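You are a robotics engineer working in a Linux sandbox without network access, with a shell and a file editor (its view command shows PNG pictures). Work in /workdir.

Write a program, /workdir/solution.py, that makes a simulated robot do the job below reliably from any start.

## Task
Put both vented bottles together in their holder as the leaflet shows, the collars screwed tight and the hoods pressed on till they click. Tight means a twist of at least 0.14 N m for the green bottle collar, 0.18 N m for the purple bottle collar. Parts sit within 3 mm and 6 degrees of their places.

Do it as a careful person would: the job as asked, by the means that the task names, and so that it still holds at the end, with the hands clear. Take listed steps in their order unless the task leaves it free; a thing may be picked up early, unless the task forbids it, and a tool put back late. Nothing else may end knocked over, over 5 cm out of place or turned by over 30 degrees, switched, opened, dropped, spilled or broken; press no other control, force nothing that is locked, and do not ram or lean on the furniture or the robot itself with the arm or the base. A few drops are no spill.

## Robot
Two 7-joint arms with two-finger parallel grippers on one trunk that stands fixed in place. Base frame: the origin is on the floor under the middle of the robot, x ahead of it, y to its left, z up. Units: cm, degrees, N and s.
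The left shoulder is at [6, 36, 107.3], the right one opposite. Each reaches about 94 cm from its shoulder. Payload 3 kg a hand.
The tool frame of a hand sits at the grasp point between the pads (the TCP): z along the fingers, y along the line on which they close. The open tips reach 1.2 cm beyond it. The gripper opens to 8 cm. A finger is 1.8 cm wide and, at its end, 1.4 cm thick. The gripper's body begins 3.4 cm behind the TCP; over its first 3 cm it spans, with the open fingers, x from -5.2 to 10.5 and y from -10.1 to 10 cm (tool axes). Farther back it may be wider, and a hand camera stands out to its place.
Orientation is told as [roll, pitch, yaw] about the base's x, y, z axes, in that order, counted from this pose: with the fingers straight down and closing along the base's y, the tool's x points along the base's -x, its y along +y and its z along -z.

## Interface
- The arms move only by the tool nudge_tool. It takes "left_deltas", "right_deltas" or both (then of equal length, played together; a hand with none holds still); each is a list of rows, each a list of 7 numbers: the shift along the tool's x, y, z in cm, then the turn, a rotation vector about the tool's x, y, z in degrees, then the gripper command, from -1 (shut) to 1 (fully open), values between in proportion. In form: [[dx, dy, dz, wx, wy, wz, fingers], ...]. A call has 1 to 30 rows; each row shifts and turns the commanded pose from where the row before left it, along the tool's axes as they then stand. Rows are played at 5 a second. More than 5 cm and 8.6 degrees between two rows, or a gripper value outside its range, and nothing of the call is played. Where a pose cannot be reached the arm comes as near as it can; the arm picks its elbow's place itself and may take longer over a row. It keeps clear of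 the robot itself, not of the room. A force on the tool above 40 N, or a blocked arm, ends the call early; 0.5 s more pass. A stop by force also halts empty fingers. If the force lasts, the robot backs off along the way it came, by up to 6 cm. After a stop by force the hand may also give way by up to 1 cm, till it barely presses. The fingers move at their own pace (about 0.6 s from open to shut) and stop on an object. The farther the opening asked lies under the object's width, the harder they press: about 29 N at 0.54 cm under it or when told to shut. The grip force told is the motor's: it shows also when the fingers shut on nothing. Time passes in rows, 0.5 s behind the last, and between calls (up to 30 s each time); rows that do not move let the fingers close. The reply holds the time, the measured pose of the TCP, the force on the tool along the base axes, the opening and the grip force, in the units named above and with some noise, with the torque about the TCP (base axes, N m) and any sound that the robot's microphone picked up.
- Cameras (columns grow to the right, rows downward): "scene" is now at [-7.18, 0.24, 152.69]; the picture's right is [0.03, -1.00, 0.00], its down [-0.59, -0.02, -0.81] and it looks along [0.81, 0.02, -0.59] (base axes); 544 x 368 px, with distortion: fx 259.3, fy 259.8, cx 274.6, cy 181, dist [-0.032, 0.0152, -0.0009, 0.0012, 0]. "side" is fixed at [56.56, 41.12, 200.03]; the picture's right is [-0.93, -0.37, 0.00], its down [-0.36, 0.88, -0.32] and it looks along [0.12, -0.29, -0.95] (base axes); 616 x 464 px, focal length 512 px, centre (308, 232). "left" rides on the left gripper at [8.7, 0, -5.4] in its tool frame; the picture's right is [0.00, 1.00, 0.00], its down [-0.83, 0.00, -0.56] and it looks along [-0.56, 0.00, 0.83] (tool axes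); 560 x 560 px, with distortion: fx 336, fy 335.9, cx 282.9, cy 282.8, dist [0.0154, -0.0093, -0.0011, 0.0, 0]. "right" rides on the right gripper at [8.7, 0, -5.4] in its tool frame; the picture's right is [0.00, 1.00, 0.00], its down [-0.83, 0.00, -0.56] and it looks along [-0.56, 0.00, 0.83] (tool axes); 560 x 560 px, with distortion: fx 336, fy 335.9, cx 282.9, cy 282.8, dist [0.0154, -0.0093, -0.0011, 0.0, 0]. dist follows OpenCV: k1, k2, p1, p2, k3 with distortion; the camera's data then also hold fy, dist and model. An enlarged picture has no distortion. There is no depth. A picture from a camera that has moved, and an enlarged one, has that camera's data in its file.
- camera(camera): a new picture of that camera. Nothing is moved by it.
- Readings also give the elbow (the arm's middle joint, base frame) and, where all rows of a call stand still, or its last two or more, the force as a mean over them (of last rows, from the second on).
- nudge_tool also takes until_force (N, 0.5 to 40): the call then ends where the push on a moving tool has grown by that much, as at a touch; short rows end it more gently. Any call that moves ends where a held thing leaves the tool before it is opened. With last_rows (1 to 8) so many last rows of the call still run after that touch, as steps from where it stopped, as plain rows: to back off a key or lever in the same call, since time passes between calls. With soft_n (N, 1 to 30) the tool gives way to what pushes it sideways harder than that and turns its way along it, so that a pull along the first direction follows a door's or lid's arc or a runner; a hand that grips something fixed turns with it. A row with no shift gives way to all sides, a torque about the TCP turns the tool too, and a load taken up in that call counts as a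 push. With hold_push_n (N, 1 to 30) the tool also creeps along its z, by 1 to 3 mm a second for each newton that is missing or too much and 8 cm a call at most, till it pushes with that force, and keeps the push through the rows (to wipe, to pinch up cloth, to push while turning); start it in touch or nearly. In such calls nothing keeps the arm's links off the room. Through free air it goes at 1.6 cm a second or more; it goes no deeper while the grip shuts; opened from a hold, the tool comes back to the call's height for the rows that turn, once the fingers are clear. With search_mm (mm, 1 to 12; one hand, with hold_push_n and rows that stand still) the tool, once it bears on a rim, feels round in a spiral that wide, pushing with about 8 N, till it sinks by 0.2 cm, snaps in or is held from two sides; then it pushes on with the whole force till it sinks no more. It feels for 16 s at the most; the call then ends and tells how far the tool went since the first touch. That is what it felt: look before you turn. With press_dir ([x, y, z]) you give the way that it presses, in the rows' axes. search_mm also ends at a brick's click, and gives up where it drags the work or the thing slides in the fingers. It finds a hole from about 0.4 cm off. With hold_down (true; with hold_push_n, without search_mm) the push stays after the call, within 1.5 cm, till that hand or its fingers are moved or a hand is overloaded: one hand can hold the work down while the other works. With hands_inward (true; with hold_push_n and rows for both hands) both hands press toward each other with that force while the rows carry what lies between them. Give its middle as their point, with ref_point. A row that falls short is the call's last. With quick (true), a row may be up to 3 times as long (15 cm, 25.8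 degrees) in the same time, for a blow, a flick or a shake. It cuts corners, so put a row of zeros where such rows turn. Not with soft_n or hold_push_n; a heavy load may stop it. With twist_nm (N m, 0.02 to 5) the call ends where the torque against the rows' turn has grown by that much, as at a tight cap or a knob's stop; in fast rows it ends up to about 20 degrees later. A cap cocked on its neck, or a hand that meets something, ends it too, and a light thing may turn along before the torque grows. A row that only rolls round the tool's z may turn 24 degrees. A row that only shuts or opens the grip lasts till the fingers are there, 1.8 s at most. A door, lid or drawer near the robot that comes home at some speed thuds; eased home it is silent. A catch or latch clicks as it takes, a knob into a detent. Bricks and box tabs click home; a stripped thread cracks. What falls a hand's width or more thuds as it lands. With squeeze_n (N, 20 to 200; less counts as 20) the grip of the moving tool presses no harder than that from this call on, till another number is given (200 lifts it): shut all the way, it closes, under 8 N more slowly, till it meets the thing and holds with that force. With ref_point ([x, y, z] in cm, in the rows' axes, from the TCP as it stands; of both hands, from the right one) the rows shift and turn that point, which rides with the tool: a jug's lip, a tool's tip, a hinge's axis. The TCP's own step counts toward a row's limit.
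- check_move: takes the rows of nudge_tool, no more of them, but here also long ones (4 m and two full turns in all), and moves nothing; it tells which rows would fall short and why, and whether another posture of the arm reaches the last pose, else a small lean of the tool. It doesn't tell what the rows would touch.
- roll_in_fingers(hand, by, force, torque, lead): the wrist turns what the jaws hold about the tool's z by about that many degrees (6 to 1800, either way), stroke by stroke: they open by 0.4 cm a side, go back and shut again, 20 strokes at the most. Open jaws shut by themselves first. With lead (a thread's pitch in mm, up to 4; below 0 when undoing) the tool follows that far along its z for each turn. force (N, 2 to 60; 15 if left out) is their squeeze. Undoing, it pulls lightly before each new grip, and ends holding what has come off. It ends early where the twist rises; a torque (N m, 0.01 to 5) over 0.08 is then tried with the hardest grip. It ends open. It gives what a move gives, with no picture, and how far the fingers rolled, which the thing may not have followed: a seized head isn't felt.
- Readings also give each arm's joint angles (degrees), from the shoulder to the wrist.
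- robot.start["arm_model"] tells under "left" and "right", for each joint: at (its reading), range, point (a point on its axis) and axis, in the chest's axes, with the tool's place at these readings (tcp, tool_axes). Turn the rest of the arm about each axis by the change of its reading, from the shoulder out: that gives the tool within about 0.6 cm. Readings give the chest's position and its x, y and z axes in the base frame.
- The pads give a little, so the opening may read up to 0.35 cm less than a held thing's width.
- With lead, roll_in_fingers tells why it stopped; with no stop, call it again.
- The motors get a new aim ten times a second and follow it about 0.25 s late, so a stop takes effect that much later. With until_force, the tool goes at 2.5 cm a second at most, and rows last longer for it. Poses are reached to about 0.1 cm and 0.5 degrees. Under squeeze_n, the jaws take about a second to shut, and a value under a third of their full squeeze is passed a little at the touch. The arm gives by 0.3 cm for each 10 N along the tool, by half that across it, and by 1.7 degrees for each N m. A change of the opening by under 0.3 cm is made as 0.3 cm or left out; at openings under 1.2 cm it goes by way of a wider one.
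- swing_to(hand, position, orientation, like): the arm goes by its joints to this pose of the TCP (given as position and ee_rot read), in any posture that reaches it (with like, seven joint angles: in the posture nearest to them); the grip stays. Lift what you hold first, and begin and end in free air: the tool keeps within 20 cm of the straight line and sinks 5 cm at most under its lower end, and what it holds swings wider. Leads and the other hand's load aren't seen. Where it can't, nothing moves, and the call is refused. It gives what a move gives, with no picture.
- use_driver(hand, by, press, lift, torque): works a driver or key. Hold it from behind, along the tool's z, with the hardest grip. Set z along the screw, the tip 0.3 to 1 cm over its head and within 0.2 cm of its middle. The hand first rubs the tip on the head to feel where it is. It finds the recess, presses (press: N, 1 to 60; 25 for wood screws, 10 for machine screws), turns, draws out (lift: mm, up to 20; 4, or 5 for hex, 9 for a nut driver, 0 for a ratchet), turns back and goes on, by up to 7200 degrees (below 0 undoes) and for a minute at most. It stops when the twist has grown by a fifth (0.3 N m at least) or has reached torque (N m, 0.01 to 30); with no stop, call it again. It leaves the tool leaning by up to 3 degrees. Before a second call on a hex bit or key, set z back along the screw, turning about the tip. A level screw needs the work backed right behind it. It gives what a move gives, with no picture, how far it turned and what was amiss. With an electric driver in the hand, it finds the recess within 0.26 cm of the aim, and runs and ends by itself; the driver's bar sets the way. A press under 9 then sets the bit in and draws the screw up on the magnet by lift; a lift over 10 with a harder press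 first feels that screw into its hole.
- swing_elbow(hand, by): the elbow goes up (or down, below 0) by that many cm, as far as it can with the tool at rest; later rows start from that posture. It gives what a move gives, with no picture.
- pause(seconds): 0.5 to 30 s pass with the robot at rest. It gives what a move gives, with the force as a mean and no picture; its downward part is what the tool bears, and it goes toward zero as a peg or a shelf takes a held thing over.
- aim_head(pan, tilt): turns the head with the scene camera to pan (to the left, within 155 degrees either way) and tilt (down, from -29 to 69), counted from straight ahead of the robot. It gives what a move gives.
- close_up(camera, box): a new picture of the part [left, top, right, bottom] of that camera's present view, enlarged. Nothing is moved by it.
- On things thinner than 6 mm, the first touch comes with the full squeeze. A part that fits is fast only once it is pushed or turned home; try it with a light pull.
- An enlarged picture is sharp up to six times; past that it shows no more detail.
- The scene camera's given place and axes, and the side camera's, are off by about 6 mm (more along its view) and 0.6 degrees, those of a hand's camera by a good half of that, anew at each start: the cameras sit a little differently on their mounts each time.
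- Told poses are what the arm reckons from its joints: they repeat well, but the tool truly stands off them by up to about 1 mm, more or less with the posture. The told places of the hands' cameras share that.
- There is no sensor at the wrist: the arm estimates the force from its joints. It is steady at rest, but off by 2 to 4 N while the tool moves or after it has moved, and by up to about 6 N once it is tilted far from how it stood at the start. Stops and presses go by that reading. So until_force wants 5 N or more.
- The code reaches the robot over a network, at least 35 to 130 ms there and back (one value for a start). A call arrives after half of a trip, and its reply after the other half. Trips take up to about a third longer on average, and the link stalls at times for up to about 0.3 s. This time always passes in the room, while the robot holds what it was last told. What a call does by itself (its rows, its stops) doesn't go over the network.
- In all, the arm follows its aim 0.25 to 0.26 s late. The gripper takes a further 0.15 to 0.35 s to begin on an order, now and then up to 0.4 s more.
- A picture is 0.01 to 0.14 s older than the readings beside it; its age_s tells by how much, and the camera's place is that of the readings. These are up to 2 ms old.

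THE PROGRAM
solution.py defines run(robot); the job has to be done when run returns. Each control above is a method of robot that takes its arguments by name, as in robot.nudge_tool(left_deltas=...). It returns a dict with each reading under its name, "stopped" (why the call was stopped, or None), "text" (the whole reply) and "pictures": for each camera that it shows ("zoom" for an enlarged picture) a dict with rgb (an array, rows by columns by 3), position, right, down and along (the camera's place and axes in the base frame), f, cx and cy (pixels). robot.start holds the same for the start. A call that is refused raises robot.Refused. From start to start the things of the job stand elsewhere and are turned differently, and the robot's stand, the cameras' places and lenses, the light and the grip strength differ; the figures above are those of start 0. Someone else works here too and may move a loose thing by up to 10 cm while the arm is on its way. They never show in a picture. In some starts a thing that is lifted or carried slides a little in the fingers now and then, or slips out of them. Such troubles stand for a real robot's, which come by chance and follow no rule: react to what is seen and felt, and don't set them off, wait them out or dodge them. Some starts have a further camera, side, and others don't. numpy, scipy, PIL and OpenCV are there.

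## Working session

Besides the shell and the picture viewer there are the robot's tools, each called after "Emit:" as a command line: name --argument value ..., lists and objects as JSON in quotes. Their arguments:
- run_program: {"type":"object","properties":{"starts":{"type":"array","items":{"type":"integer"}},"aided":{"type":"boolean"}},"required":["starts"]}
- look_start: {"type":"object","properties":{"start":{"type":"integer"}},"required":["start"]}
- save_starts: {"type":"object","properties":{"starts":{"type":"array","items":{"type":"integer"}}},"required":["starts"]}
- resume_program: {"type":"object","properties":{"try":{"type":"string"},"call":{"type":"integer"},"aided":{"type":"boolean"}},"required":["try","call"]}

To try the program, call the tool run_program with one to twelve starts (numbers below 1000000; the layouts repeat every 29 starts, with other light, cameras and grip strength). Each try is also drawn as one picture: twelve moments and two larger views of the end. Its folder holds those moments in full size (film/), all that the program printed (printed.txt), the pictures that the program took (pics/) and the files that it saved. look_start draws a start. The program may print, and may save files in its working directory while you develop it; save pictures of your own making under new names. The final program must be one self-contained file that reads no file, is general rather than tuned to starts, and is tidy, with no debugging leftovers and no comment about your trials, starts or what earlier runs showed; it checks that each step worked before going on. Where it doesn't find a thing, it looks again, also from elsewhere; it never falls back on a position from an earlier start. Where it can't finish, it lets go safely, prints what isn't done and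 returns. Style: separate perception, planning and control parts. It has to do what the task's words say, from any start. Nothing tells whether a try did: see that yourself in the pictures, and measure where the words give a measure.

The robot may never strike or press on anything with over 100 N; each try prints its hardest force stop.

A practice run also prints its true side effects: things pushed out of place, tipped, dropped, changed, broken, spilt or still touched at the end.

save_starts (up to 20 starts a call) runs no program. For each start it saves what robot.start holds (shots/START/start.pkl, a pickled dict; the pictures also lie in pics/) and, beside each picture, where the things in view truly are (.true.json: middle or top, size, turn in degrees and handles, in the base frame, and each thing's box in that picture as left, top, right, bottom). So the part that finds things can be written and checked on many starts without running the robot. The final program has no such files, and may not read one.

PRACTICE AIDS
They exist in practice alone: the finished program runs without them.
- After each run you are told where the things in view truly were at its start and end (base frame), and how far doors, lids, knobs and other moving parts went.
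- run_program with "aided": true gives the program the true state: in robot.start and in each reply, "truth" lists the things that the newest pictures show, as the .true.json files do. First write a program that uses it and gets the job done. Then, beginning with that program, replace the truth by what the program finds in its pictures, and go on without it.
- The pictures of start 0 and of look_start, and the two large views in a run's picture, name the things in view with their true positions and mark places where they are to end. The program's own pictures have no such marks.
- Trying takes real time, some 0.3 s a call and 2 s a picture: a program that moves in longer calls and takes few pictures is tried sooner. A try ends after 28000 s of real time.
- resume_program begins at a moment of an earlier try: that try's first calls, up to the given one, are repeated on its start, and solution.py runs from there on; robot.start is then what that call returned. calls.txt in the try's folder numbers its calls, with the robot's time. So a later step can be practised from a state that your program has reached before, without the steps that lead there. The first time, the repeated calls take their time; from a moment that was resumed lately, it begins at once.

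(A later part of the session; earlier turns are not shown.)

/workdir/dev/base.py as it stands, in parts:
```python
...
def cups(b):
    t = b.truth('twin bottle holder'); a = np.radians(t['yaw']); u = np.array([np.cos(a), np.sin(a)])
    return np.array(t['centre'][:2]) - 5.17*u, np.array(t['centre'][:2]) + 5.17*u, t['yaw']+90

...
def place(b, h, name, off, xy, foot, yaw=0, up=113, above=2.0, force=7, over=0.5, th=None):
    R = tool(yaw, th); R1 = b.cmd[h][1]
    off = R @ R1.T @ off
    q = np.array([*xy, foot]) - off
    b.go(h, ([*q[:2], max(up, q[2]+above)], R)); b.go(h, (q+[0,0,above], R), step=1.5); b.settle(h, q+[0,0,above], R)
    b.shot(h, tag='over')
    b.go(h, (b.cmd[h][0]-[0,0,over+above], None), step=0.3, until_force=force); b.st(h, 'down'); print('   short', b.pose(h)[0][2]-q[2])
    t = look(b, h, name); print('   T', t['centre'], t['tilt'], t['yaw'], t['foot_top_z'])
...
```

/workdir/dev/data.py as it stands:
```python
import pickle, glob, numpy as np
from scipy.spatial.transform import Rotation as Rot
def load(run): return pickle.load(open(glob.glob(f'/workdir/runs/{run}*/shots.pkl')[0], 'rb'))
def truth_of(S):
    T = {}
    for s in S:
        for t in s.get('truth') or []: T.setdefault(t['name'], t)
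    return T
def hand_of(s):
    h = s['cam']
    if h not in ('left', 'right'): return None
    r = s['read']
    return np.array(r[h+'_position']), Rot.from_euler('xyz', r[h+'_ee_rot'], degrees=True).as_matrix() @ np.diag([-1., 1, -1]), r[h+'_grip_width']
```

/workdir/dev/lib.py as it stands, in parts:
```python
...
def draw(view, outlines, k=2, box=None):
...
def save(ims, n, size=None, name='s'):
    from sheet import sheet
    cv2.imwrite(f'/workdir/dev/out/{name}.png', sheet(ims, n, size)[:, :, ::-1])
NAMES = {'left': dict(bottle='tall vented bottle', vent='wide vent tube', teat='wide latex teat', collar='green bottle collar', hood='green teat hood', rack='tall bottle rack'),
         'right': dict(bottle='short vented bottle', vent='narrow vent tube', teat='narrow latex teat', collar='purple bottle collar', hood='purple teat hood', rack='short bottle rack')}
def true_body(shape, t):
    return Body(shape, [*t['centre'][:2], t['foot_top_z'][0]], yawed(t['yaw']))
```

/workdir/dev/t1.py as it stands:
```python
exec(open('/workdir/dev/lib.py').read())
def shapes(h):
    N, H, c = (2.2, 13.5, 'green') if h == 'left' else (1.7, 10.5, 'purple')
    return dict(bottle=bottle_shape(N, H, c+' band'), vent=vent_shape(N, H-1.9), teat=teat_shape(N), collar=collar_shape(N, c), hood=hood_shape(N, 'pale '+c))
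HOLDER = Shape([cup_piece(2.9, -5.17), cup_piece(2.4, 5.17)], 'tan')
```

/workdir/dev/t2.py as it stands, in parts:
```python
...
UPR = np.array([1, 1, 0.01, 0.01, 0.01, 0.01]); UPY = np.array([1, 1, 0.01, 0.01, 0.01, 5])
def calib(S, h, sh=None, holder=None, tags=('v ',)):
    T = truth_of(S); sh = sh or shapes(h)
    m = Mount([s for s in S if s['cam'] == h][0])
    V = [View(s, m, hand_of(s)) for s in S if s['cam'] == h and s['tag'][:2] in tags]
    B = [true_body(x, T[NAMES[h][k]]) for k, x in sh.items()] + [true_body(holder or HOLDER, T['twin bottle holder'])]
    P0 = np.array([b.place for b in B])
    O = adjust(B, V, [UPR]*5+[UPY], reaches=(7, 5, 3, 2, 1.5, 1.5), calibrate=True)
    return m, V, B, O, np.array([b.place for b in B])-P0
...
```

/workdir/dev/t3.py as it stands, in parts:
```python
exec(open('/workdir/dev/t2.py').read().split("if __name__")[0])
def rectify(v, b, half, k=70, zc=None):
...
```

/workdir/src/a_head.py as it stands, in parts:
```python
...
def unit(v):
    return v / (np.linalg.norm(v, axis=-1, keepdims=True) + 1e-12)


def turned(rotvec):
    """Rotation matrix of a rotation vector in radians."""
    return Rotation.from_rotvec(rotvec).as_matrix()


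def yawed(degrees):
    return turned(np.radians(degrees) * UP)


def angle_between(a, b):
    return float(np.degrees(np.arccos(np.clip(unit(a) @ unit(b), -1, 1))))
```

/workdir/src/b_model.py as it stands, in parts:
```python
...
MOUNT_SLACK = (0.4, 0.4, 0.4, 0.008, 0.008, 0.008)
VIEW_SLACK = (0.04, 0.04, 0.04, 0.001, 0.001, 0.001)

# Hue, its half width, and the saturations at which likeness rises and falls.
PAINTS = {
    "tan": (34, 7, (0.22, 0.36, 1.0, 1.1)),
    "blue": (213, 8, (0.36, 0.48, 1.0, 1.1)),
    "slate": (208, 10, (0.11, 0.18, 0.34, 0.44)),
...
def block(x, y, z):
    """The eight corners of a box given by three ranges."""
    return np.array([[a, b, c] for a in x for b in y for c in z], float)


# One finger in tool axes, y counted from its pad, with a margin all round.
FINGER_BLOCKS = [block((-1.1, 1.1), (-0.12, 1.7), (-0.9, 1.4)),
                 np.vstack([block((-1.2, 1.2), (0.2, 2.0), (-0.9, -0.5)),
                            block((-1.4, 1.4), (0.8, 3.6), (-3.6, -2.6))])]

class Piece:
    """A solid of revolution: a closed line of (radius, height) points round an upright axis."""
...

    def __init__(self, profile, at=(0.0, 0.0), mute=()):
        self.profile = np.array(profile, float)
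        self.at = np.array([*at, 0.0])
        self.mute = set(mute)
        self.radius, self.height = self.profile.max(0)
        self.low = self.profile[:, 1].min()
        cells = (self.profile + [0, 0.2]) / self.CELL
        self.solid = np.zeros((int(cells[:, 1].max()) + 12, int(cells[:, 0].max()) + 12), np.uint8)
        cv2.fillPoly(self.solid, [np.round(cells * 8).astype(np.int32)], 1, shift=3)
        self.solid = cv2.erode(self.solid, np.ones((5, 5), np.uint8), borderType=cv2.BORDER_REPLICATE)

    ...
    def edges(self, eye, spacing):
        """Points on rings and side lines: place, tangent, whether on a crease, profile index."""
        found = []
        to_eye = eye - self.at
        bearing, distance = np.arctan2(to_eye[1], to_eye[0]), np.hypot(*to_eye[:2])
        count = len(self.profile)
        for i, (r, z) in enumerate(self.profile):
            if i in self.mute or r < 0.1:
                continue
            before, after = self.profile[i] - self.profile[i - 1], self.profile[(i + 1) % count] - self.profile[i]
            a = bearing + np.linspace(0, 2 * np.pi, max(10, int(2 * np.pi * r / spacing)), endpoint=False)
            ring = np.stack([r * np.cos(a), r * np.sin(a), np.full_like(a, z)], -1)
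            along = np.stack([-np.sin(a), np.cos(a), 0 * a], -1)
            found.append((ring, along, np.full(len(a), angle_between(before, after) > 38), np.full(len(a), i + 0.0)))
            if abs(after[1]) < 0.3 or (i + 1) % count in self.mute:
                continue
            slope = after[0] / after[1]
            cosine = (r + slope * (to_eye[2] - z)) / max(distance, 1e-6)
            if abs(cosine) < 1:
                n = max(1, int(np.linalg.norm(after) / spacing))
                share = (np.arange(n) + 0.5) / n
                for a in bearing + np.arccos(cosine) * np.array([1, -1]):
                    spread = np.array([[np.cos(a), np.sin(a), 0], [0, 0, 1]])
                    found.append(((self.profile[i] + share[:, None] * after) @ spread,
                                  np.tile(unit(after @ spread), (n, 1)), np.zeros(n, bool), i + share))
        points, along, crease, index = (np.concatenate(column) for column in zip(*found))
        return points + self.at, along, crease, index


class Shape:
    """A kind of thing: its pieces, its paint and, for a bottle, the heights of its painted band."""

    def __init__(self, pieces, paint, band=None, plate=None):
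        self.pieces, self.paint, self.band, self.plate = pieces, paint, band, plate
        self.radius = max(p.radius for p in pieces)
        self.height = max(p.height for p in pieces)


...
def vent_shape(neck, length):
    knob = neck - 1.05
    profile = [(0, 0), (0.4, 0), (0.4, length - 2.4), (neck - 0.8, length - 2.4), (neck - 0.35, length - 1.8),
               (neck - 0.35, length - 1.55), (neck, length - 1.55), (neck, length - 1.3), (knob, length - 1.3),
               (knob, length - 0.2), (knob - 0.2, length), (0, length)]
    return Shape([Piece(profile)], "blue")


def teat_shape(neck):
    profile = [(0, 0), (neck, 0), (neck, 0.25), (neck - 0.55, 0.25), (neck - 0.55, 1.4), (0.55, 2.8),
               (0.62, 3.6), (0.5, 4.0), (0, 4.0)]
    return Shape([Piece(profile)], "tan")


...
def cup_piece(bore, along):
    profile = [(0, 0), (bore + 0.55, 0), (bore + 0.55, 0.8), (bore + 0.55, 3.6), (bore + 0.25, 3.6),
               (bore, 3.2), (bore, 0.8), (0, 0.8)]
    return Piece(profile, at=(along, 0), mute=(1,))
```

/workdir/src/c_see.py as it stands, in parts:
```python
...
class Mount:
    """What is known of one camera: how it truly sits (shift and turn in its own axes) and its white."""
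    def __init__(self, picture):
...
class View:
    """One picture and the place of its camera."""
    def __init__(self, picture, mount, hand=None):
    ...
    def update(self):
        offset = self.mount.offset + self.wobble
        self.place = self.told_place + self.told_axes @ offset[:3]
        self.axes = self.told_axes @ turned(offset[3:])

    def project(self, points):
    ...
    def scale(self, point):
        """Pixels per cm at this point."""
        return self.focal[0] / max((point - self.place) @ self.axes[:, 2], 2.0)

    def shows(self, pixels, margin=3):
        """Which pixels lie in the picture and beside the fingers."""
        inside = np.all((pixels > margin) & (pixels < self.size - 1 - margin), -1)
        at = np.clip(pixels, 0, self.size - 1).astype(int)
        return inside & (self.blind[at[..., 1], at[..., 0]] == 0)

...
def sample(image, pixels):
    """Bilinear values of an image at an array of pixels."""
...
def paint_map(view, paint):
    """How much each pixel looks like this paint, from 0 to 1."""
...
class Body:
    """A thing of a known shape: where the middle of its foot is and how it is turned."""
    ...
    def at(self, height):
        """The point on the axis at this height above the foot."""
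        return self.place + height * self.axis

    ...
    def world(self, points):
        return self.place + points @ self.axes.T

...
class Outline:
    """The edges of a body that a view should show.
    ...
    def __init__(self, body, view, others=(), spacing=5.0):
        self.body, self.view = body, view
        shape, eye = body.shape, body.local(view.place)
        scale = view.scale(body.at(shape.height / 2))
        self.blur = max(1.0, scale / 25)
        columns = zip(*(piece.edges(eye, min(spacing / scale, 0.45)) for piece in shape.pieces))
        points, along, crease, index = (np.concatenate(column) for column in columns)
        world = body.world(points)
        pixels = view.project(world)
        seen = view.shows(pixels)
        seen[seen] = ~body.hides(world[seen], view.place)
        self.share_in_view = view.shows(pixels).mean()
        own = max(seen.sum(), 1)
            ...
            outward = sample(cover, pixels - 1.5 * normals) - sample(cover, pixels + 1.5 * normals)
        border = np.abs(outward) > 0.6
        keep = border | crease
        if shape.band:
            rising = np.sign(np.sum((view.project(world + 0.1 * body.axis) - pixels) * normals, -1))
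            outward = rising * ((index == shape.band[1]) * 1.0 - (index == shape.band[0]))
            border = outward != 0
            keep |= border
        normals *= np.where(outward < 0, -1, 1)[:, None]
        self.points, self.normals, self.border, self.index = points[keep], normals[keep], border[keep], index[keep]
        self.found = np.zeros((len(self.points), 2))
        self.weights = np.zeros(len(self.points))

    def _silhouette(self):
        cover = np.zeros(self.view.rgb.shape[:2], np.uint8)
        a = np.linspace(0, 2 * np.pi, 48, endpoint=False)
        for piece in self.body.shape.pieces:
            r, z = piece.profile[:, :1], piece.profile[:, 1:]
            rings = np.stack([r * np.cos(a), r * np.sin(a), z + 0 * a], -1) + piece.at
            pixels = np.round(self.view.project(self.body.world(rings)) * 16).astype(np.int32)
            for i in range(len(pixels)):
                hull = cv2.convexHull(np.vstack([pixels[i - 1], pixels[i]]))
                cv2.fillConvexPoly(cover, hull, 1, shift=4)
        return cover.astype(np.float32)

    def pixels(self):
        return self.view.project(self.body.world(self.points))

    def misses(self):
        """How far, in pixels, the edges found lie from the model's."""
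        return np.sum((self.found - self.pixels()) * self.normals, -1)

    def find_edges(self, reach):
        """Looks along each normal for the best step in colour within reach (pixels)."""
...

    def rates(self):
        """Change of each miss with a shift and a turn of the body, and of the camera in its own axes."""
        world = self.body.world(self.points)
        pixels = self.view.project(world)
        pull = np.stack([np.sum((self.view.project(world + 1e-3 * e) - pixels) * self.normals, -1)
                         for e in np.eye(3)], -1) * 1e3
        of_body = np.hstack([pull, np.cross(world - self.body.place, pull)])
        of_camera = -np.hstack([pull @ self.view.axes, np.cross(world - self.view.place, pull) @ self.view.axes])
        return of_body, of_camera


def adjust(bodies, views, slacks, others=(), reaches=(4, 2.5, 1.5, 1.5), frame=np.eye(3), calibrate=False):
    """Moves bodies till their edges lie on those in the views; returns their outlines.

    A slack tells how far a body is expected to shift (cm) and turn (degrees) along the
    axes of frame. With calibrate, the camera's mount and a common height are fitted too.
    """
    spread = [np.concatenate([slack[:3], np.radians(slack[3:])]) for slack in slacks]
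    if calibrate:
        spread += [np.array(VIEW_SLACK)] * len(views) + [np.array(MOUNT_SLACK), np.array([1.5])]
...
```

View /workdir/dev/out/s.png

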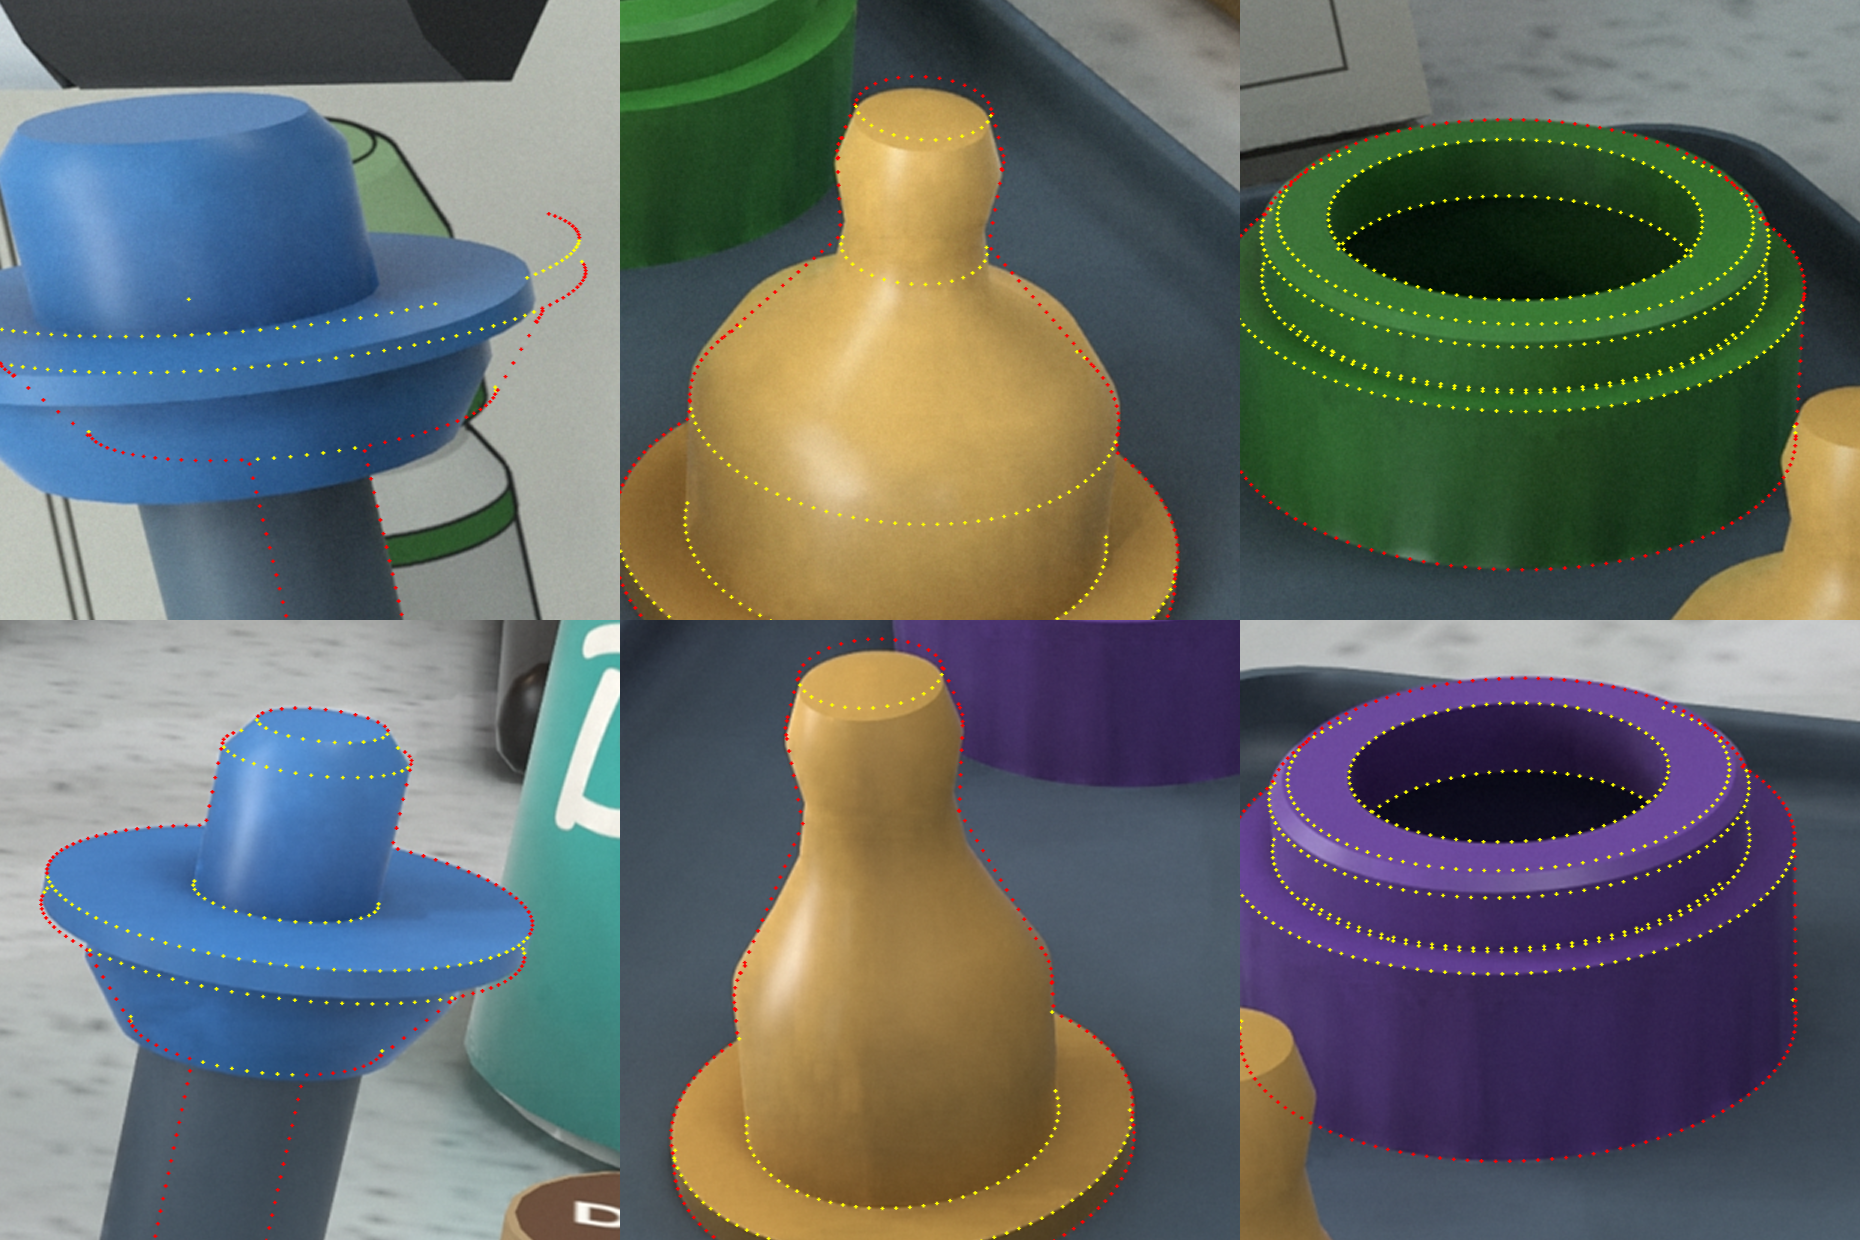

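```bash
cd /workdir; python - <<'EOF'
s=open('src/c_see.py').read()
s=s.replace('''        normals *= np.where''','''        apart = pixels[:, None] - pixels
        across, lengthwise = (np.abs(np.sum(apart * v[:, None], -1)) for v in (normals, tangents))
        crowded = (across < 3 * self.blur) & (lengthwise < 0.6 * spacing) & (np.abs(index[:, None] - index) >= 1)
        keep &= border | ~(crowded & keep).any(1)
        normals *= np.where''')
open('src/c_see.py','w').write(s)
s=open('src/b_model.py').read()
s=s.replace("angle_between(before, after) > 38","angle_between(before, after) > 42")
s=s.replace('''(neck - 0.55, 1.4), (0.55, 2.8),
               (0.62, 3.6), (0.5, 4.0), (0, 4.0)]''','''(neck - 0.55, 1.4),
               (0.62 * neck - 0.2, 2.1), (0.57, 2.5), (0.53, 2.9), (0.62, 3.45), (0.5, 3.9), (0, 3.9)]''')
s=s.replace('''(neck - 0.35, length - 1.8),
               (neck - 0.35, length - 1.55)''','''(neck - 0.35, length - 1.85),
               (neck - 0.35, length - 1.55)''')
s=s.replace("(knob, length - 0.2), (knob - 0.2, length)","(knob, length - 0.25), (knob - 0.2, length)")
s=s.replace('''FINGER_BLOCKS = [block((-1.1, 1.1), (-0.12, 1.7), (-0.9, 1.4)),
                 np.vstack([block((-1.2, 1.2), (0.2, 2.0), (-0.9, -0.5)),
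                            block((-1.4, 1.4), (0.8, 3.6), (-3.6, -2.6))])]''','''FINGER_BLOCKS = [block((-1.0, 1.0), (-0.08, 1.55), (-0.7, 1.3)),
                 np.vstack([block((-1.05, 1.05), (0.3, 1.9), (-0.7, -0.3)),
                            block((-1.3, 1.3), (0.9, 3.5), (-3.6, -2.6))])]''')
open('src/b_model.py','w').write(s)
s=open('dev/t2.py').read()
s=s.replace("    O = adjust(B, V, [UPR]*5+[UPY], reaches=(7, 5, 3, 2, 1.5, 1.5), calibrate=True)","    post = Body(Shape([Piece([(0,0),(1.0,0),(1.0,sh['vent'].height-2.4),(0,sh['vent'].height-2.4)])], 'slate'), B[1].place); post.place = B[1].place - [0,0,0.3]\n    O = adjust(B, V, [UPR]*5+[UPY], others=[post], reaches=(9, 7, 5, 3, 2, 1.5, 1.5), calibrate=True); m.post = post")
open('dev/t2.py','w').write(s)
EOF
cat > dev/t4.py <<'EOF'
exec(open('/workdir/dev/t2.py').read().split("if __name__")[0])
def profile_fit(shape, items, reaches=(5,3,2,1.5,1.5), tie=None):
    # items: (body, view, others)
    base = [p.profile.copy() for p in shape.pieces]; ats = [p.at.copy() for p in shape.pieces]
    n = len(base[0]); piece = shape.pieces[0]; d = np.zeros(2*n); start = [b.place.copy() for b, _, _ in items]
    for reach in reaches:
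        for it in range(2):
            A = np.diag(np.r_[np.full(2*n, 1/0.06**2), np.full(3*len(items), 1/0.1**2)]); rhs = -A @ np.r_[d, np.concatenate([b.place-s for (b,_,_), s in zip(items, start)])]
            for i in range(n):
                if base[0][i,1] == 0: A[2*i+1, 2*i+1] = 1e9
            if tie is not None: A[2*tie+1, 2*tie+1] = 1e9
            res = []
            for k, (b, v, others) in enumerate(items):
                o = Outline(b, v, others); 
                if len(o.points) < 10: continue
                o.find_edges(reach*o.blur); ms = o.misses(); w = o.weights/(1+(ms/o.blur/(0.35*reach))**2)**2/(0.4*o.blur)**2*min(1, 200/len(ms))
                g = o.rates()[0][:, :3]; J = np.zeros((len(ms), len(rhs))); J[:, 2*n+3*k:2*n+3*k+3] = g
                gl = g @ b.axes; rad = unit((o.points-piece.at)*[1,1,0]); i0 = o.index.astype(int); f = o.index-i0; r = np.arange(len(ms))
                for ii, ff in ((i0, 1-f), ((i0+1) % n, f)):
                    J[r, 2*ii] += ff*np.sum(gl*rad, 1); J[r, 2*ii+1] += ff*gl[:, 2]
                A += J.T @ (J*w[:,None]); rhs += J.T @ (w*ms); res.append(np.abs(ms)/v.scale(b.place))
            x = np.linalg.solve(A, rhs); d += x[:2*n]
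            for k, (b, v, _) in enumerate(items): b.place = b.place + x[2*n+3*k:2*n+3*k+3]
            piece.__init__(base[0]+d.reshape(n,2), piece.at[:2], piece.mute)
    sig = np.sqrt(np.diag(np.linalg.inv(A)))[:2*n].reshape(n,2)
    print('  res %.3f dz %.2f' % (np.median(np.concatenate(res)), np.mean([b.place[2]-s[2] for (b,_,_), s in zip(items, start)])), ' '.join('(%.2f%s,%.2f%s)' % (r, '?' if a > .03 else '', z, '?' if c > .03 else '') for (r, z), (a, c) in zip(piece.profile, sig)))
if __name__ == '__main__':
  for h in ('left', 'right'):
    sh = shapes(h); items = {k: [] for k in sh}; cups = [[], []]; CS = [Shape([cup_piece(r, 0)], 'tan') for r in (2.9, 2.4)]
    for st in (3, 4, 5, 7, 2, 6):
        S = load(f'017_start{st}'); m, V, B, O, E = calib(S, h, sh)
        for k, b in zip(sh, B):
            for s in S:
                if s['tag'] == NAMES[h][k]:
                    v = View(s, m, hand_of(s)); c = copy.copy(b); oth = [x for x in B if x is not b]+[m.post]
                    adjust([c], [v], [np.array([.2,.2,.05,.01,.01,.01])], others=oth, reaches=(6,4,3)); items[k].append((c, v, oth))
        for s in S:
            if s['tag'] == 'holder' and s['cam'] == h:
                for j, a in enumerate((-5.17, 5.17)): cups[j].append((Body(CS[j], B[5].world(np.array([a,0,0]))), View(s, m, hand_of(s)), []))
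    for k in sh:
        print(h, k); profile_fit(sh[k], items[k], tie={'vent': 10}.get(k))
    for j in (0, 1): print('cup', j); profile_fit(CS[j], cups[j], tie=3)
    print([round(np.linalg.norm(a[0].place-b[0].place), 2) for a, b in zip(*cups)])
EOF
python dev/t4.py
```

```text
left bottle
  res 0.009 dz 0.00 (0.00?,0.00) (2.81,0.00) (2.82,9.42) (2.84,10.12) (2.71,10.26?) (2.19,11.39) (2.19,13.46) (0.00?,13.50?)
left vent
  res 0.002 dz -0.00 (0.00?,0.00) (0.40?,-0.00) (0.41,9.20?) (1.49,9.20) (1.80,9.69) (1.83,10.05?) (2.19,10.09) (2.19,10.30) (1.14,10.30) (1.13,11.35?) (0.95?,11.60) (0.00?,11.60?)
left teat
  res 0.003 dz 0.00 (0.00?,0.00) (2.19,-0.00) (2.20,0.25) (1.65,0.26) (1.65,1.50) (1.35,2.00) (0.59,2.52) (0.53,3.00) (0.62,3.50) (0.50,3.90) (0.00?,3.90?)
left collar
  res 0.002 dz 0.00 (2.34,0.00) (2.70,-0.00) (2.70,1.59) (2.35,1.60) (2.35,2.09) (2.24,2.19) (1.74,2.19) (1.74,1.59) (2.30?,1.60?)
left hood
  res 0.002 dz -0.01 (0.00?,0.00) (2.68,-0.00) (2.68,2.17) (1.98,4.16) (1.59,4.46) (0.00?,4.50?)
cup 0
  res 0.007 dz -0.02 (0.00?,0.00) (3.45?,0.00) (3.48,0.90?) (3.48,3.60) (3.09,3.67) (2.90?,3.20?) (2.91,0.86) (0.00?,0.80?)
cup 1
  res 0.006 dz -0.01 (0.00?,0.00) (2.95?,0.00) (2.98,0.90) (2.98,3.60) (2.59,3.66) (2.40?,3.20?) (2.43,0.84) (0.00?,0.80?)
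[np.float64(10.35), np.float64(10.34), np.float64(10.35), np.float64(10.35), np.float64(10.35), np.float64(10.33)]
right bottle
  res 0.008 dz 0.04 (0.00?,0.00) (2.30,0.00) (2.31,6.40) (2.34,7.11) (2.26,7.29?) (1.72,8.56) (1.70,10.45) (0.00?,10.50?)
right vent
  res 0.003 dz -0.00 (0.00?,0.00) (0.39,0.00) (0.33,6.20?) (0.98,6.19) (1.32,6.69) (1.34?,7.05?) (1.70,7.09) (1.70,7.30) (0.65,7.30) (0.65,8.35) (0.45,8.60) (0.00?,8.60?)
right teat
  res 0.002 dz -0.00 (0.00?,0.00) (1.69,-0.00) (1.70,0.26) (1.15,0.26) (1.15,1.50) (0.82,2.06) (0.61,2.50) (0.52,2.99) (0.62,3.50) (0.50,3.90) (0.00?,3.90?)
right collar
  res 0.002 dz 0.00 (1.84,0.00) (2.19,-0.00) (2.20,1.59) (1.85,1.61) (1.85,2.09) (1.75,2.19) (1.24,2.19) (1.24,1.59) (1.80?,1.60?)
right hood
  res 0.002 dz -0.02 (0.00?,0.00) (2.18,-0.00) (2.18,2.17) (1.49,4.15) (1.08,4.45) (0.00?,4.50?)
cup 0
  res 0.007 dz -0.02 (0.00?,0.00) (3.45?,0.00) (3.48,0.89?) (3.48,3.60) (3.09,3.65) (2.90?,3.20?) (2.89,0.87) (0.00?,0.80?)
cup 1
  res 0.007 dz -0.01 (0.00?,0.00) (2.95?,0.00) (2.98,0.88?) (2.99,3.60) (2.59,3.67) (2.40?,3.20?) (2.40,0.87) (0.00?,0.80?)
[np.float64(10.36), np.float64(10.35), np.float64(10.33), np.float64(10.34)]
```

```bash
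cd /workdir; python - <<'EOF'
s=open('src/b_model.py').read()
s=s[:s.index('class Shape:')]
s=s.replace('''    def __init__(self, profile, at=(0.0, 0.0), mute=()):
        self.profile = np.array(profile, float)
        self.at = np.array([*at, 0.0])
        self.mute = set(mute)
''','''    def __init__(self, profile, at=(0.0, 0.0)):
        self.profile = np.array(profile, float)
        self.at = np.array([*at, 0.0])
''').replace("if i in self.mute or r < 0.1:","if r < 0.1:").replace("if abs(after[1]) < 0.3 or (i + 1) % count in self.mute:","if abs(after[1]) < 0.3:")
s=s.rstrip('\n')+'''

    def hulls(self):
        """Sets of points whose convex hulls make up the piece."""
        a = np.linspace(0, 2 * np.pi, 48, endpoint=False)
        r, z = self.profile[:, :1], self.profile[:, 1:]
        rings = np.stack([r * np.cos(a), r * np.sin(a), z + 0 * a], -1) + self.at
        return np.concatenate([rings, np.roll(rings, 1, 0)], 1)


class Plate:
    """A flat rectangle with round corners."""

    def __init__(self, length, width, corner, height):
        self.core = np.array([length / 2 - corner, width / 2 - corner])
        self.corner, self.height, self.radius = corner, height, width / 2

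    def border(self, spacing):
        """Points round the foot of the plate and the outward directions there."""
        points, outward = [], []
        for quarter, signs in enumerate([(1, 1), (-1, 1), (-1, -1), (1, -1)]):
            a = (quarter + np.linspace(0, 1, 2 + int(1.6 * self.corner / spacing))) * np.pi / 2
            arc = np.stack([np.cos(a), np.sin(a)], -1)
            length = 2 * self.core[quarter % 2]
            run = np.arange(spacing, length, spacing)[:, None] * [-arc[-1, 1], arc[-1, 0]]
            bend = self.core * signs + self.corner * arc
            points += [bend, bend[-1] + run]
            outward += [arc, np.tile(arc[-1], (len(run), 1))]
        return (np.pad(np.vstack(v), ((0, 0), (0, 1))) for v in (points, outward))

    def beyond(self, points):
        """How far points lie outside the border, seen from above; inside is negative."""
        q = np.abs(points[..., :2]) - self.core
        return np.linalg.norm(np.maximum(q, 0), axis=-1) + np.minimum(q.max(-1), 0) - self.corner

    def hides(self, points, eye):
        return np.zeros(len(points), bool)

    def edges(self, eye, spacing):
        points, outward = self.border(2 * spacing)
        far = np.sum((eye - points) * outward, -1) < 0
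        return points + np.outer(far, self.height * UP), np.cross(UP, outward), np.zeros(len(far), bool), -1.0 - far

    def hulls(self):
        points, _ = self.border(1.0)
        return np.vstack([points, points + self.height * UP])[None]


class Shape:
    """A kind of thing: its pieces and paint.

    mark is the height and radius of the painted bulk. band names the two profile
    points between which alone a clear bottle is painted.
    """

    def __init__(self, pieces, paint, mark, band=None):
        self.pieces, self.paint, self.mark, self.band = pieces, paint, mark, band
        self.radius = max(p.radius for p in pieces)
        self.height = max(p.height for p in pieces)


def bottle_shape(neck, height, colour):
    body = neck + 0.6
    profile = [(0, 0), (body, 0), (body + 0.02, height - 4.1), (body + 0.03, height - 3.4),
               (neck, height - 2.03), (neck, height - 0.03), (0, height - 0.03)]
    return Shape([Piece(profile)], colour + " band", (height - 4.5, body), band=(2, 3))


def vent_shape(neck, length):
    knob = neck - 1.05
    profile = [(0, 0), (0.38, 0), (0.38, length - 2.4), (neck - 0.72, length - 2.4), (neck - 0.38, length - 1.9),
               (neck - 0.38, length - 1.5), (neck, length - 1.5), (neck, length - 1.3), (knob, length - 1.3),
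               (knob, length - 0.25), (knob - 0.2, length), (0, length)]
    return Shape([Piece(profile)], "blue", (length - 1.3, neck))


def teat_shape(neck):
    profile = [(0, 0), (neck, 0), (neck, 0.25), (neck - 0.55, 0.25), (neck - 0.55, 1.5), (neck - 0.85, 2.0),
               (0.6, 2.5), (0.52, 3.0), (0.62, 3.5), (0.5, 3.9), (0, 3.9)]
    return Shape([Piece(profile)], "tan", (1.2, neck))


def collar_shape(neck, colour):
    profile = [(neck + 0.15, 0), (neck + 0.5, 0), (neck + 0.5, 1.6), (neck + 0.15, 1.6), (neck + 0.15, 2.1),
               (neck + 0.05, 2.2), (neck - 0.46, 2.2), (neck - 0.46, 1.6), (neck + 0.1, 1.55)]
    return Shape([Piece(profile)], colour, (1.2, neck + 0.5))


def hood_shape(neck, colour):
    profile = [(0, 0), (neck + 0.48, 0), (neck + 0.48, 2.17), (neck - 0.21, 4.16), (neck - 0.61, 4.46), (0, 4.46)]
    return Shape([Piece(profile)], "pale " + colour, (2.2, neck + 0.5))


def holder_shape():
    cups = [Piece([(bore, CUP_FLOOR + 0.05), (bore + 0.58, CUP_FLOOR + 0.05), (bore + 0.58, 3.59), (bore + 0.19, 3.64),
                   (bore, 3.2)], at=(along, 0)) for bore, along in ((2.9, -CUP_APART / 2), (2.4, CUP_APART / 2))]
    return Shape([Plate(19.0, 8.4, 2.2, 0.75), *cups], "tan", (1.8, 6.0))


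def rack_shape(post_at, post_height):
    post = Piece([(0, RACK_FLOOR), (0.82, RACK_FLOOR), (0.82, post_height), (0, post_height)], at=post_at)
    return Shape([Plate(25.0, 17.0, 1.5, 1.15), post], "slate", (0.5, 9.0))


class Kit:
    """The parts of one bottle, and their rack."""

    def __init__(self, colour, neck, height, tight, cup, post_at):
        self.colour, self.neck, self.height, self.tight, self.cup = colour, neck, height, tight, cup
        self.shapes = {
            "bottle": bottle_shape(neck, height, colour),
            "vent": vent_shape(neck, height - 1.9),
            "teat": teat_shape(neck),
            "collar": collar_shape(neck, colour),
            "hood": hood_shape(neck, colour),
            "rack": rack_shape(post_at, height - 3.4),
        }


COUNTER = 91.0
RACK_FLOOR = 0.4
CUP_FLOOR = 0.8
CUP_APART = 10.35
HOLDER = holder_shape()
KITS = [Kit("purple", 1.7, 10.5, 0.18, cup=CUP_APART / 2, post_at=(8.5, 4.5)),
        Kit("green", 2.2, 13.5, 0.14, cup=-CUP_APART / 2, post_at=(-8.5, 4.5))]


'''
open('src/b_model.py','w').write(s)

s=open('src/c_see.py').read()
a=s.index('        a = np.linspace(0, 2 * np.pi, 48'); b=s.index('        return cover.astype')
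s=s[:a]+'''        for piece in self.body.shape.pieces:
            for pixels in np.round(self.view.project(self.body.world(piece.hulls())) * 16).astype(np.int32):
                cv2.fillConvexPoly(cover, cv2.convexHull(pixels), 1, shift=4)
'''+s[b:]
s=s.replace('''    def rates(self):''','''    def contrast(self, shifts):
        """For each shift of the body, the sum of paint inside less paint outside its border, and the count."""
        chosen = np.flatnonzero(self.border)
        chosen = chosen[::1 + len(chosen) // 70]
        pixels = self.view.project(self.body.world(self.points[chosen]) + shifts[:, None])
        aside = self.normals[chosen] * max(1.5, 0.17 * self.scale)
        paint, shown = paint_map(self.view, self.body.shape.paint), self.view.shows(pixels)
        return np.sum((sample(paint, pixels - aside) - sample(paint, pixels + aside)) * shown, 1), len(chosen)

    def rates(self):''')
s=s.replace('''        scale = view.scale(body.at(shape.height / 2))
        self.blur = max(1.0, scale / 25)''','''        self.scale = scale = view.scale(body.at(shape.mark[0]))
        self.blur = max(1.0, scale / 25)''')
s=s[:s.index('def adjust(')]
s+='''class Fit:
    """Moves bodies till their edges lie on those in the views.

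    A slack tells how far a body is expected to shift (cm) and turn (degrees) along the
    axes of frame. With calibrate, the camera's mount and a common height are fitted too.
    """

    def __init__(self, bodies, views, slacks, others=(), frame=np.eye(3), calibrate=False):
        self.bodies, self.views, self.others, self.frame, self.calibrate = bodies, views, others, frame, calibrate
        spread = [np.concatenate([slack[:3], np.radians(slack[3:])]) for slack in slacks]
        if calibrate:
            spread += [VIEW_SLACK] * len(views) + [MOUNT_SLACK, [1.5]]
        self.stiffness = 1 / np.concatenate(spread) ** 2
        self.moved = np.zeros(len(self.stiffness))
        self.outlines = []
        if calibrate:
            self.moved[-7:-1] = views[0].mount.offset

    def run(self, reaches=(4, 2.5, 1.5, 1.5)):
        for reach in reaches:
            outlines = [Outline(body, view, [b for b in (*self.bodies, *self.others) if b is not body])
                        for body in self.bodies for view in self.views]
            self.outlines = [outline for outline in outlines if len(outline.points) >= 6]
            for _ in range(2):
                for outline in self.outlines:
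                    outline.find_edges(reach * outline.blur)
                self.step(0.35 * reach)
                self.step(0.35 * reach)
        return self

    def step(self, tolerance):
        """One Gauss-Newton step; edges that miss by much more than tolerance (pixels) count little."""
        normal, side = np.diag(self.stiffness), -self.stiffness * self.moved
        for outline in self.outlines:
            misses = outline.misses()
            weights = outline.weights / (1 + (misses / outline.blur / tolerance) ** 2) ** 2
            weights *= min(1, 60 / len(misses)) / (0.4 * outline.blur) ** 2
            of_body, of_camera = outline.rates()
            rates = np.zeros((len(misses), len(self.moved)))
            first = 6 * self.bodies.index(outline.body)
            rates[:, first:first + 6] = np.hstack([of_body[:, :3] @ self.frame, of_body[:, 3:] @ self.frame])
            if self.calibrate:
                first = 6 * (len(self.bodies) + self.views.index(outline.view))
                rates[:, first:first + 6] = rates[:, -7:-1] = of_camera
                rates[:, -1] = of_body[:, 2]
            normal += rates.T @ (rates * weights[:, None])
            side += rates.T @ (weights * misses)
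        change = np.linalg.solve(normal, side)
        self.moved += change
        for body, own in zip(self.bodies, change[:6 * len(self.bodies)].reshape(-1, 6)):
            body.place = body.place + self.frame @ own[:3] + self.calibrate * change[-1] * UP
            body.axes = turned(self.frame @ own[3:]) @ body.axes
        if self.calibrate:
            self.views[0].mount.offset = self.moved[-7:-1].copy()
            for view, wobble in zip(self.views, self.moved[6 * len(self.bodies):-7].reshape(-1, 6)):
                view.wobble = wobble.copy()
                view.update()

    def quality(self, body):
        """From 0 to 1: how well edges and paint bear the body out, in the views that show it."""
        marks, weights = [], []
        for outline in self.outlines:
            if outline.body is body and outline.border.sum() >= 8:
                near = np.exp(-0.5 * (outline.misses() / outline.blur / 0.8) ** 2) * np.sqrt(outline.weights)
                paint, count = outline.contrast(np.zeros((1, 3)))
                support = (near.mean() + near[outline.border].mean()) / 2
                marks.append(support * np.sqrt(max(paint[0], 0) / count))
                weights.append(outline.share_in_view)
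        return float(np.dot(marks, weights) / max(sum(weights), 0.4))


def grid(*ranges, step):
    """All shifts within these half widths along x, y and z."""
    axes = [np.arange(-round(r / step), round(r / step) + 1) * step for r in ranges]
    return np.stack(np.meshgrid(*axes, indexing="ij"), -1).reshape(-1, 3)


def best_shift(body, views, shifts, others=()):
    """The body moved by that one of the shifts at which its paint stands out most, and by how much."""
    total, count = np.zeros(len(shifts)), 0
    for view in views:
        outline = Outline(body, view, others)
        if outline.border.sum() >= 6:
            paint, n = outline.contrast(shifts)
            total, count = total + paint * outline.share_in_view / n, count + outline.share_in_view
    best = total.argmax()
    return Body(body.shape, body.place + shifts[best], body.axes), total[best] / max(count, 0.5)


def paint_spots(paint, views, height, radius, count=4):
    """Places at this height where a patch of about this radius and paint shows, the clearest first."""
    cell = 0.4
    x, y = np.meshgrid(np.arange(*WORK_AREA[0], cell), np.arange(*WORK_AREA[1], cell), indexing="ij")
    points = np.stack([x, y, np.full_like(x, height)], -1)
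    total, seen = np.zeros(x.shape), np.zeros(x.shape)
    for view in views:
        pixels = view.project(points)
        shown = view.shows(pixels)
        total, seen = total + sample(paint_map(view, paint), pixels) * shown, seen + shown
    mean = total / np.maximum(seen, 1)
    patch = ndimage.gaussian_filter(mean, 0.6 * radius / cell) - ndimage.gaussian_filter(mean, 1.5 * radius / cell)
    peaks = (patch == ndimage.maximum_filter(patch, int(2 * radius / cell))) & (patch > 0.02)
    return points[peaks][np.argsort(-patch[peaks])[:count]]


def best_fit(guesses, views, shifts, slack, others=(), frame=np.eye(3), keep=2):
    """Slides each guess to its paint, fits the best few by their edges; returns the winner and its quality."""
    slid = sorted((best_shift(guess, views, shifts, others) for guess in guesses), key=lambda pair: -pair[1])
    best = (None, 0.0)
    for body, contrast in slid[:keep]:
        if contrast > 0.1:
            quality = Fit([body], views, [slack], others, frame).run().quality(body)
            best = max(best, (body, quality), key=lambda pair: pair[1])
    return best


def calibrate(bodies, views, others=()):
    """Fits the views' camera mount and the bodies together; returns how far they rose in common."""
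    fit = Fit(bodies, views, [FLAT if body.shape is HOLDER else STANDING for body in bodies], others, calibrate=True)
    for body in bodies:
        around = [b for b in (*bodies, *others) if b is not body]
        for view in views:
            alone, quality = best_fit([body], [view], grid(2.4, 2.4, 0, step=0.2), STANDING, around)
            if quality > GOOD:
                outline = Outline(alone, view, around)
                outline.find_edges(1.5)
                outline.body = body
                fit.outlines.append(outline)
    for tolerance in (30, 10, 4, 2):
        fit.step(tolerance)
    return fit.run((2.5, 1.5, 1.5))
'''
open('src/c_see.py','w').write(s)
s=open('src/b_model.py').read()
s=s.replace('''VIEW_SLACK = (0.04, 0.04, 0.04, 0.001, 0.001, 0.001)
''','''VIEW_SLACK = (0.04, 0.04, 0.04, 0.001, 0.001, 0.001)
STANDING = (1.0, 1.0, 0.02, 0.01, 0.01, 0.01)
FLAT = (1.0, 1.0, 0.02, 0.01, 0.01, 8.0)
GOOD = 0.4
WORK_AREA = ((52.0, 96.0), (-58.0, 58.0))
''')
open('src/b_model.py','w').write(s)
EOF
cat > dev/t5.py <<'EOF'
exec(open('/workdir/dev/lib.py').read())
import time
KIT = {'left': KITS[1], 'right': KITS[0]}
def find(shape, views, z, others=()):
    spots = paint_spots(shape.paint, views, z+shape.mark[0], shape.mark[1], 2 if shape is HOLDER else 4)
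    if shape is HOLDER:
        g = [Body(shape, [*s[:2], z], yawed(a)) for s in spots for a in range(0, 360, 12)]
        return best_fit(g, views, grid(3,3,0,step=0.4), FLAT, others, keep=4)
    return best_fit([Body(shape, [*s[:2], z]) for s in spots], views, grid(3.5,3.5,0,step=0.25), STANDING, others)
def find_rack(kit, vent, views, z, others):
    sh = kit.shapes['rack']; at = sh.pieces[1].at
    g = [Body(sh, [*vent.place[:2], z] - yawed(a) @ at, yawed(a)) for a in range(0, 360, 5)]
    return best_fit(g, views, grid(0.8,0.8,0,step=0.4), FLAT, others)
def survey(S, h, use=None, show=False):
    T = truth_of(S); kit = KIT[h]
    m = Mount([s for s in S if s['cam'] == h][0])
    V = [View(s, m, hand_of(s)) for s in S if s['cam'] == h and s['tag'][:2] == 'v ']
    if use: V = [V[i] for i in use if i < len(V)]
    B = {}; Q = {}; t = time.time()
    for k in ('collar', 'hood', 'teat', 'bottle', 'vent'):
        sh = kit.shapes[k]; z = COUNTER+RACK_FLOOR+(0.9 if k == 'vent' else 0)
        B[k], Q[k] = find(sh, V[:1], z, [b for b in B.values() if b])
    t1 = time.time()
    fit = calibrate([B[k] for k in ('collar', 'hood', 'teat')], V, [B['bottle']]); z = COUNTER+fit.moved[-1]; t2 = time.time()
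    B['holder'], Q['holder'] = find(HOLDER, V, z, [B[k] for k in ('collar', 'hood', 'teat', 'bottle')]); t3 = time.time()
    for k in ('bottle', 'vent'): B[k], Q[k+'2'] = find(kit.shapes[k], V, z+RACK_FLOOR+(0.9 if k == 'vent' else 0))
    B['rack'], Q['rack'] = find_rack(kit, B['vent'], V, z, [B[k] for k in ('collar', 'hood', 'teat', 'bottle')]); t4 = time.time()
    E = {k: b.place - true_body(b.shape, T[NAMES[h].get(k, 'twin bottle holder')]).place for k, b in B.items()}
    print(h[0], 'mount', m.offset[:3], 'dz %.2f' % (z-91), 'Q', np.array(list(Q.values())), 'E', np.round(np.array([E[k][:2] for k in E]).ravel()*10, 1), 't %.0f %.0f %.0f %.0f' % (t1-t, t2-t1, t3-t2, t4-t3))
    if show: save([draw(v, [Outline(b, v, [x for x in B.values() if x is not b]) for b in B.values()], 2) for v in V[:2]], 2, 900)
    return m, V, B
if __name__ == '__main__':
    for st in (2, 3, 4, 5, 6, 7):
        S = load(f'017_start{st}')
        for h in ('left', 'right'): survey(S, h, show=st == 5 and h == 'right')
EOF
python dev/t5.py
```

```text
l mount [-0.28 -0.33  0.05] dz 0.11 Q [0.8  0.78 0.8  0.57 0.   0.7  0.6  0.26 0.47] E [-0.7 -1.1 -1.3 -0.6 -0.7 -0.6 -0.4 -1.2 -0.8 -1.2 -0.8 -1.2 -1.2 -1.5] t 0 1 6 2
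r mount [-0.27 -0.14 -0.24] dz 0.11 Q [0.86 0.93 0.84 0.62 0.36 0.42 0.37 0.32 0.33] E [ 0.9 -1.2  1.4 -1.4  0.8 -1.1  2.2 -0.9  0.  -0.4  2.7 -0.1  2.  -0.5] t 0 1 3 1
l mount [-0.34  0.37  0.02] dz 0.06 Q [0.88 0.89 0.8  0.67 0.22 0.72 0.63 0.28 0.53] E [-0.4  0.8 -0.8  1.1 -1.1  0.9 -0.1  0.7 -1.3  1.1 -0.9  1.7 -1.   1.1] t 0 1 5 2
r mount [ 0.02 -0.1   0.2 ] dz -0.04 Q [0.85 0.86 0.85 0.61 0.35 0.62 0.56 0.35 0.51] E [-0.5 -1.  -1.  -1.2 -1.2 -0.9 -0.3 -1.3 -1.2 -0.6 -1.2 -0.7 -1.4 -0.6] t 0 1 4 2
l mount [-0.03  0.36 -0.78] dz 0.01 Q [0.59 0.42 0.61 0.17 0.14 0.7  0.66 0.29 0.53] E [-0.5 -0.4 -0.2  0.2 -0.6 -0.8  0.3 -0.4 -0.5 -0.5 -0.8 -0.3 -1.1 -0.3] t 0 1 6 2
r mount [-0.11  0.23  0.75] dz 0.06 Q [0.79 0.63 0.82 0.53 0.33 0.58 0.53 0.33 0.55] E [-0.2  0.7 -0.1 -0.3  0.1  0.1  0.8 -0.8  0.5  0.2 -0.  -0.2  0.9  0.1] t 0 1 5 2
l mount [-0.05  0.25  0.77] dz 0.11 Q [0.75 0.62 0.66 0.46 0.   0.4  0.61 0.3  0.44] E [-0.8  1.4 -1.1  0.9 -0.5  0.6 -0.3  1.2 -1.3  0.7 -2.1  1.1 -0.8  0.8] t 0 1 6 2
r mount [-0.34  0.09  0.08] dz 0.01 Q [0.85 0.92 0.88 0.65 0.35 0.37 0.56 0.39 0.52] E [ 0.3 -0.8 -0.5 -0.3 -0.5 -0.8  1.  -0.5  0.  -0.8  0.   2.   0.3 -1.2] t 0 1 5 2
l mount [0.14 0.3  0.17] dz 0.07 Q [0.89 0.87 0.83 0.67 0.15 0.44 0.6  0.32 0.52] E [ 0.2 -0.8  0.3 -0.8  0.3 -0.8  0.9 -1.   0.4 -1.1  4.  -0.1  2.  -1.3] t 0 1 6 2
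r mount [ 0.53 -0.02  0.61] dz 0.06 Q [0.79 0.7  0.83 0.61 0.36 0.57 0.28 0.4  0.39] E [ 0.2  0.2  0.1 -0.6  0.5 -0.6  0.9  0.4 -0.7 -0.4  0.1 -0.9 -0.5  0.3] t 0 0 3 2
l mount [-0.11 -0.   -0.14] dz 0.07 Q [0.8  0.8  0.82 0.65 0.11 0.39 0.47 0.24 0.4 ] E [-0.5  0.8 -0.  -0.  -0.4  0.2  0.9  0.5 -0.8  0.2  4.  -0.3 -0.3 -0.1] t 0 1 6 2
r mount [-0.06 -0.46  0.16] dz 0.02 Q [0.77 0.78 0.77 0.61 0.37 0.29 0.42 0.41 0.52] E [-0.5 -0.7 -0.3 -0.6 -0.4 -0.4  1.6 -0.9  0.2 -1.2 -2.1  1.1  0.2 -1.6] t 0 1 5 2
```

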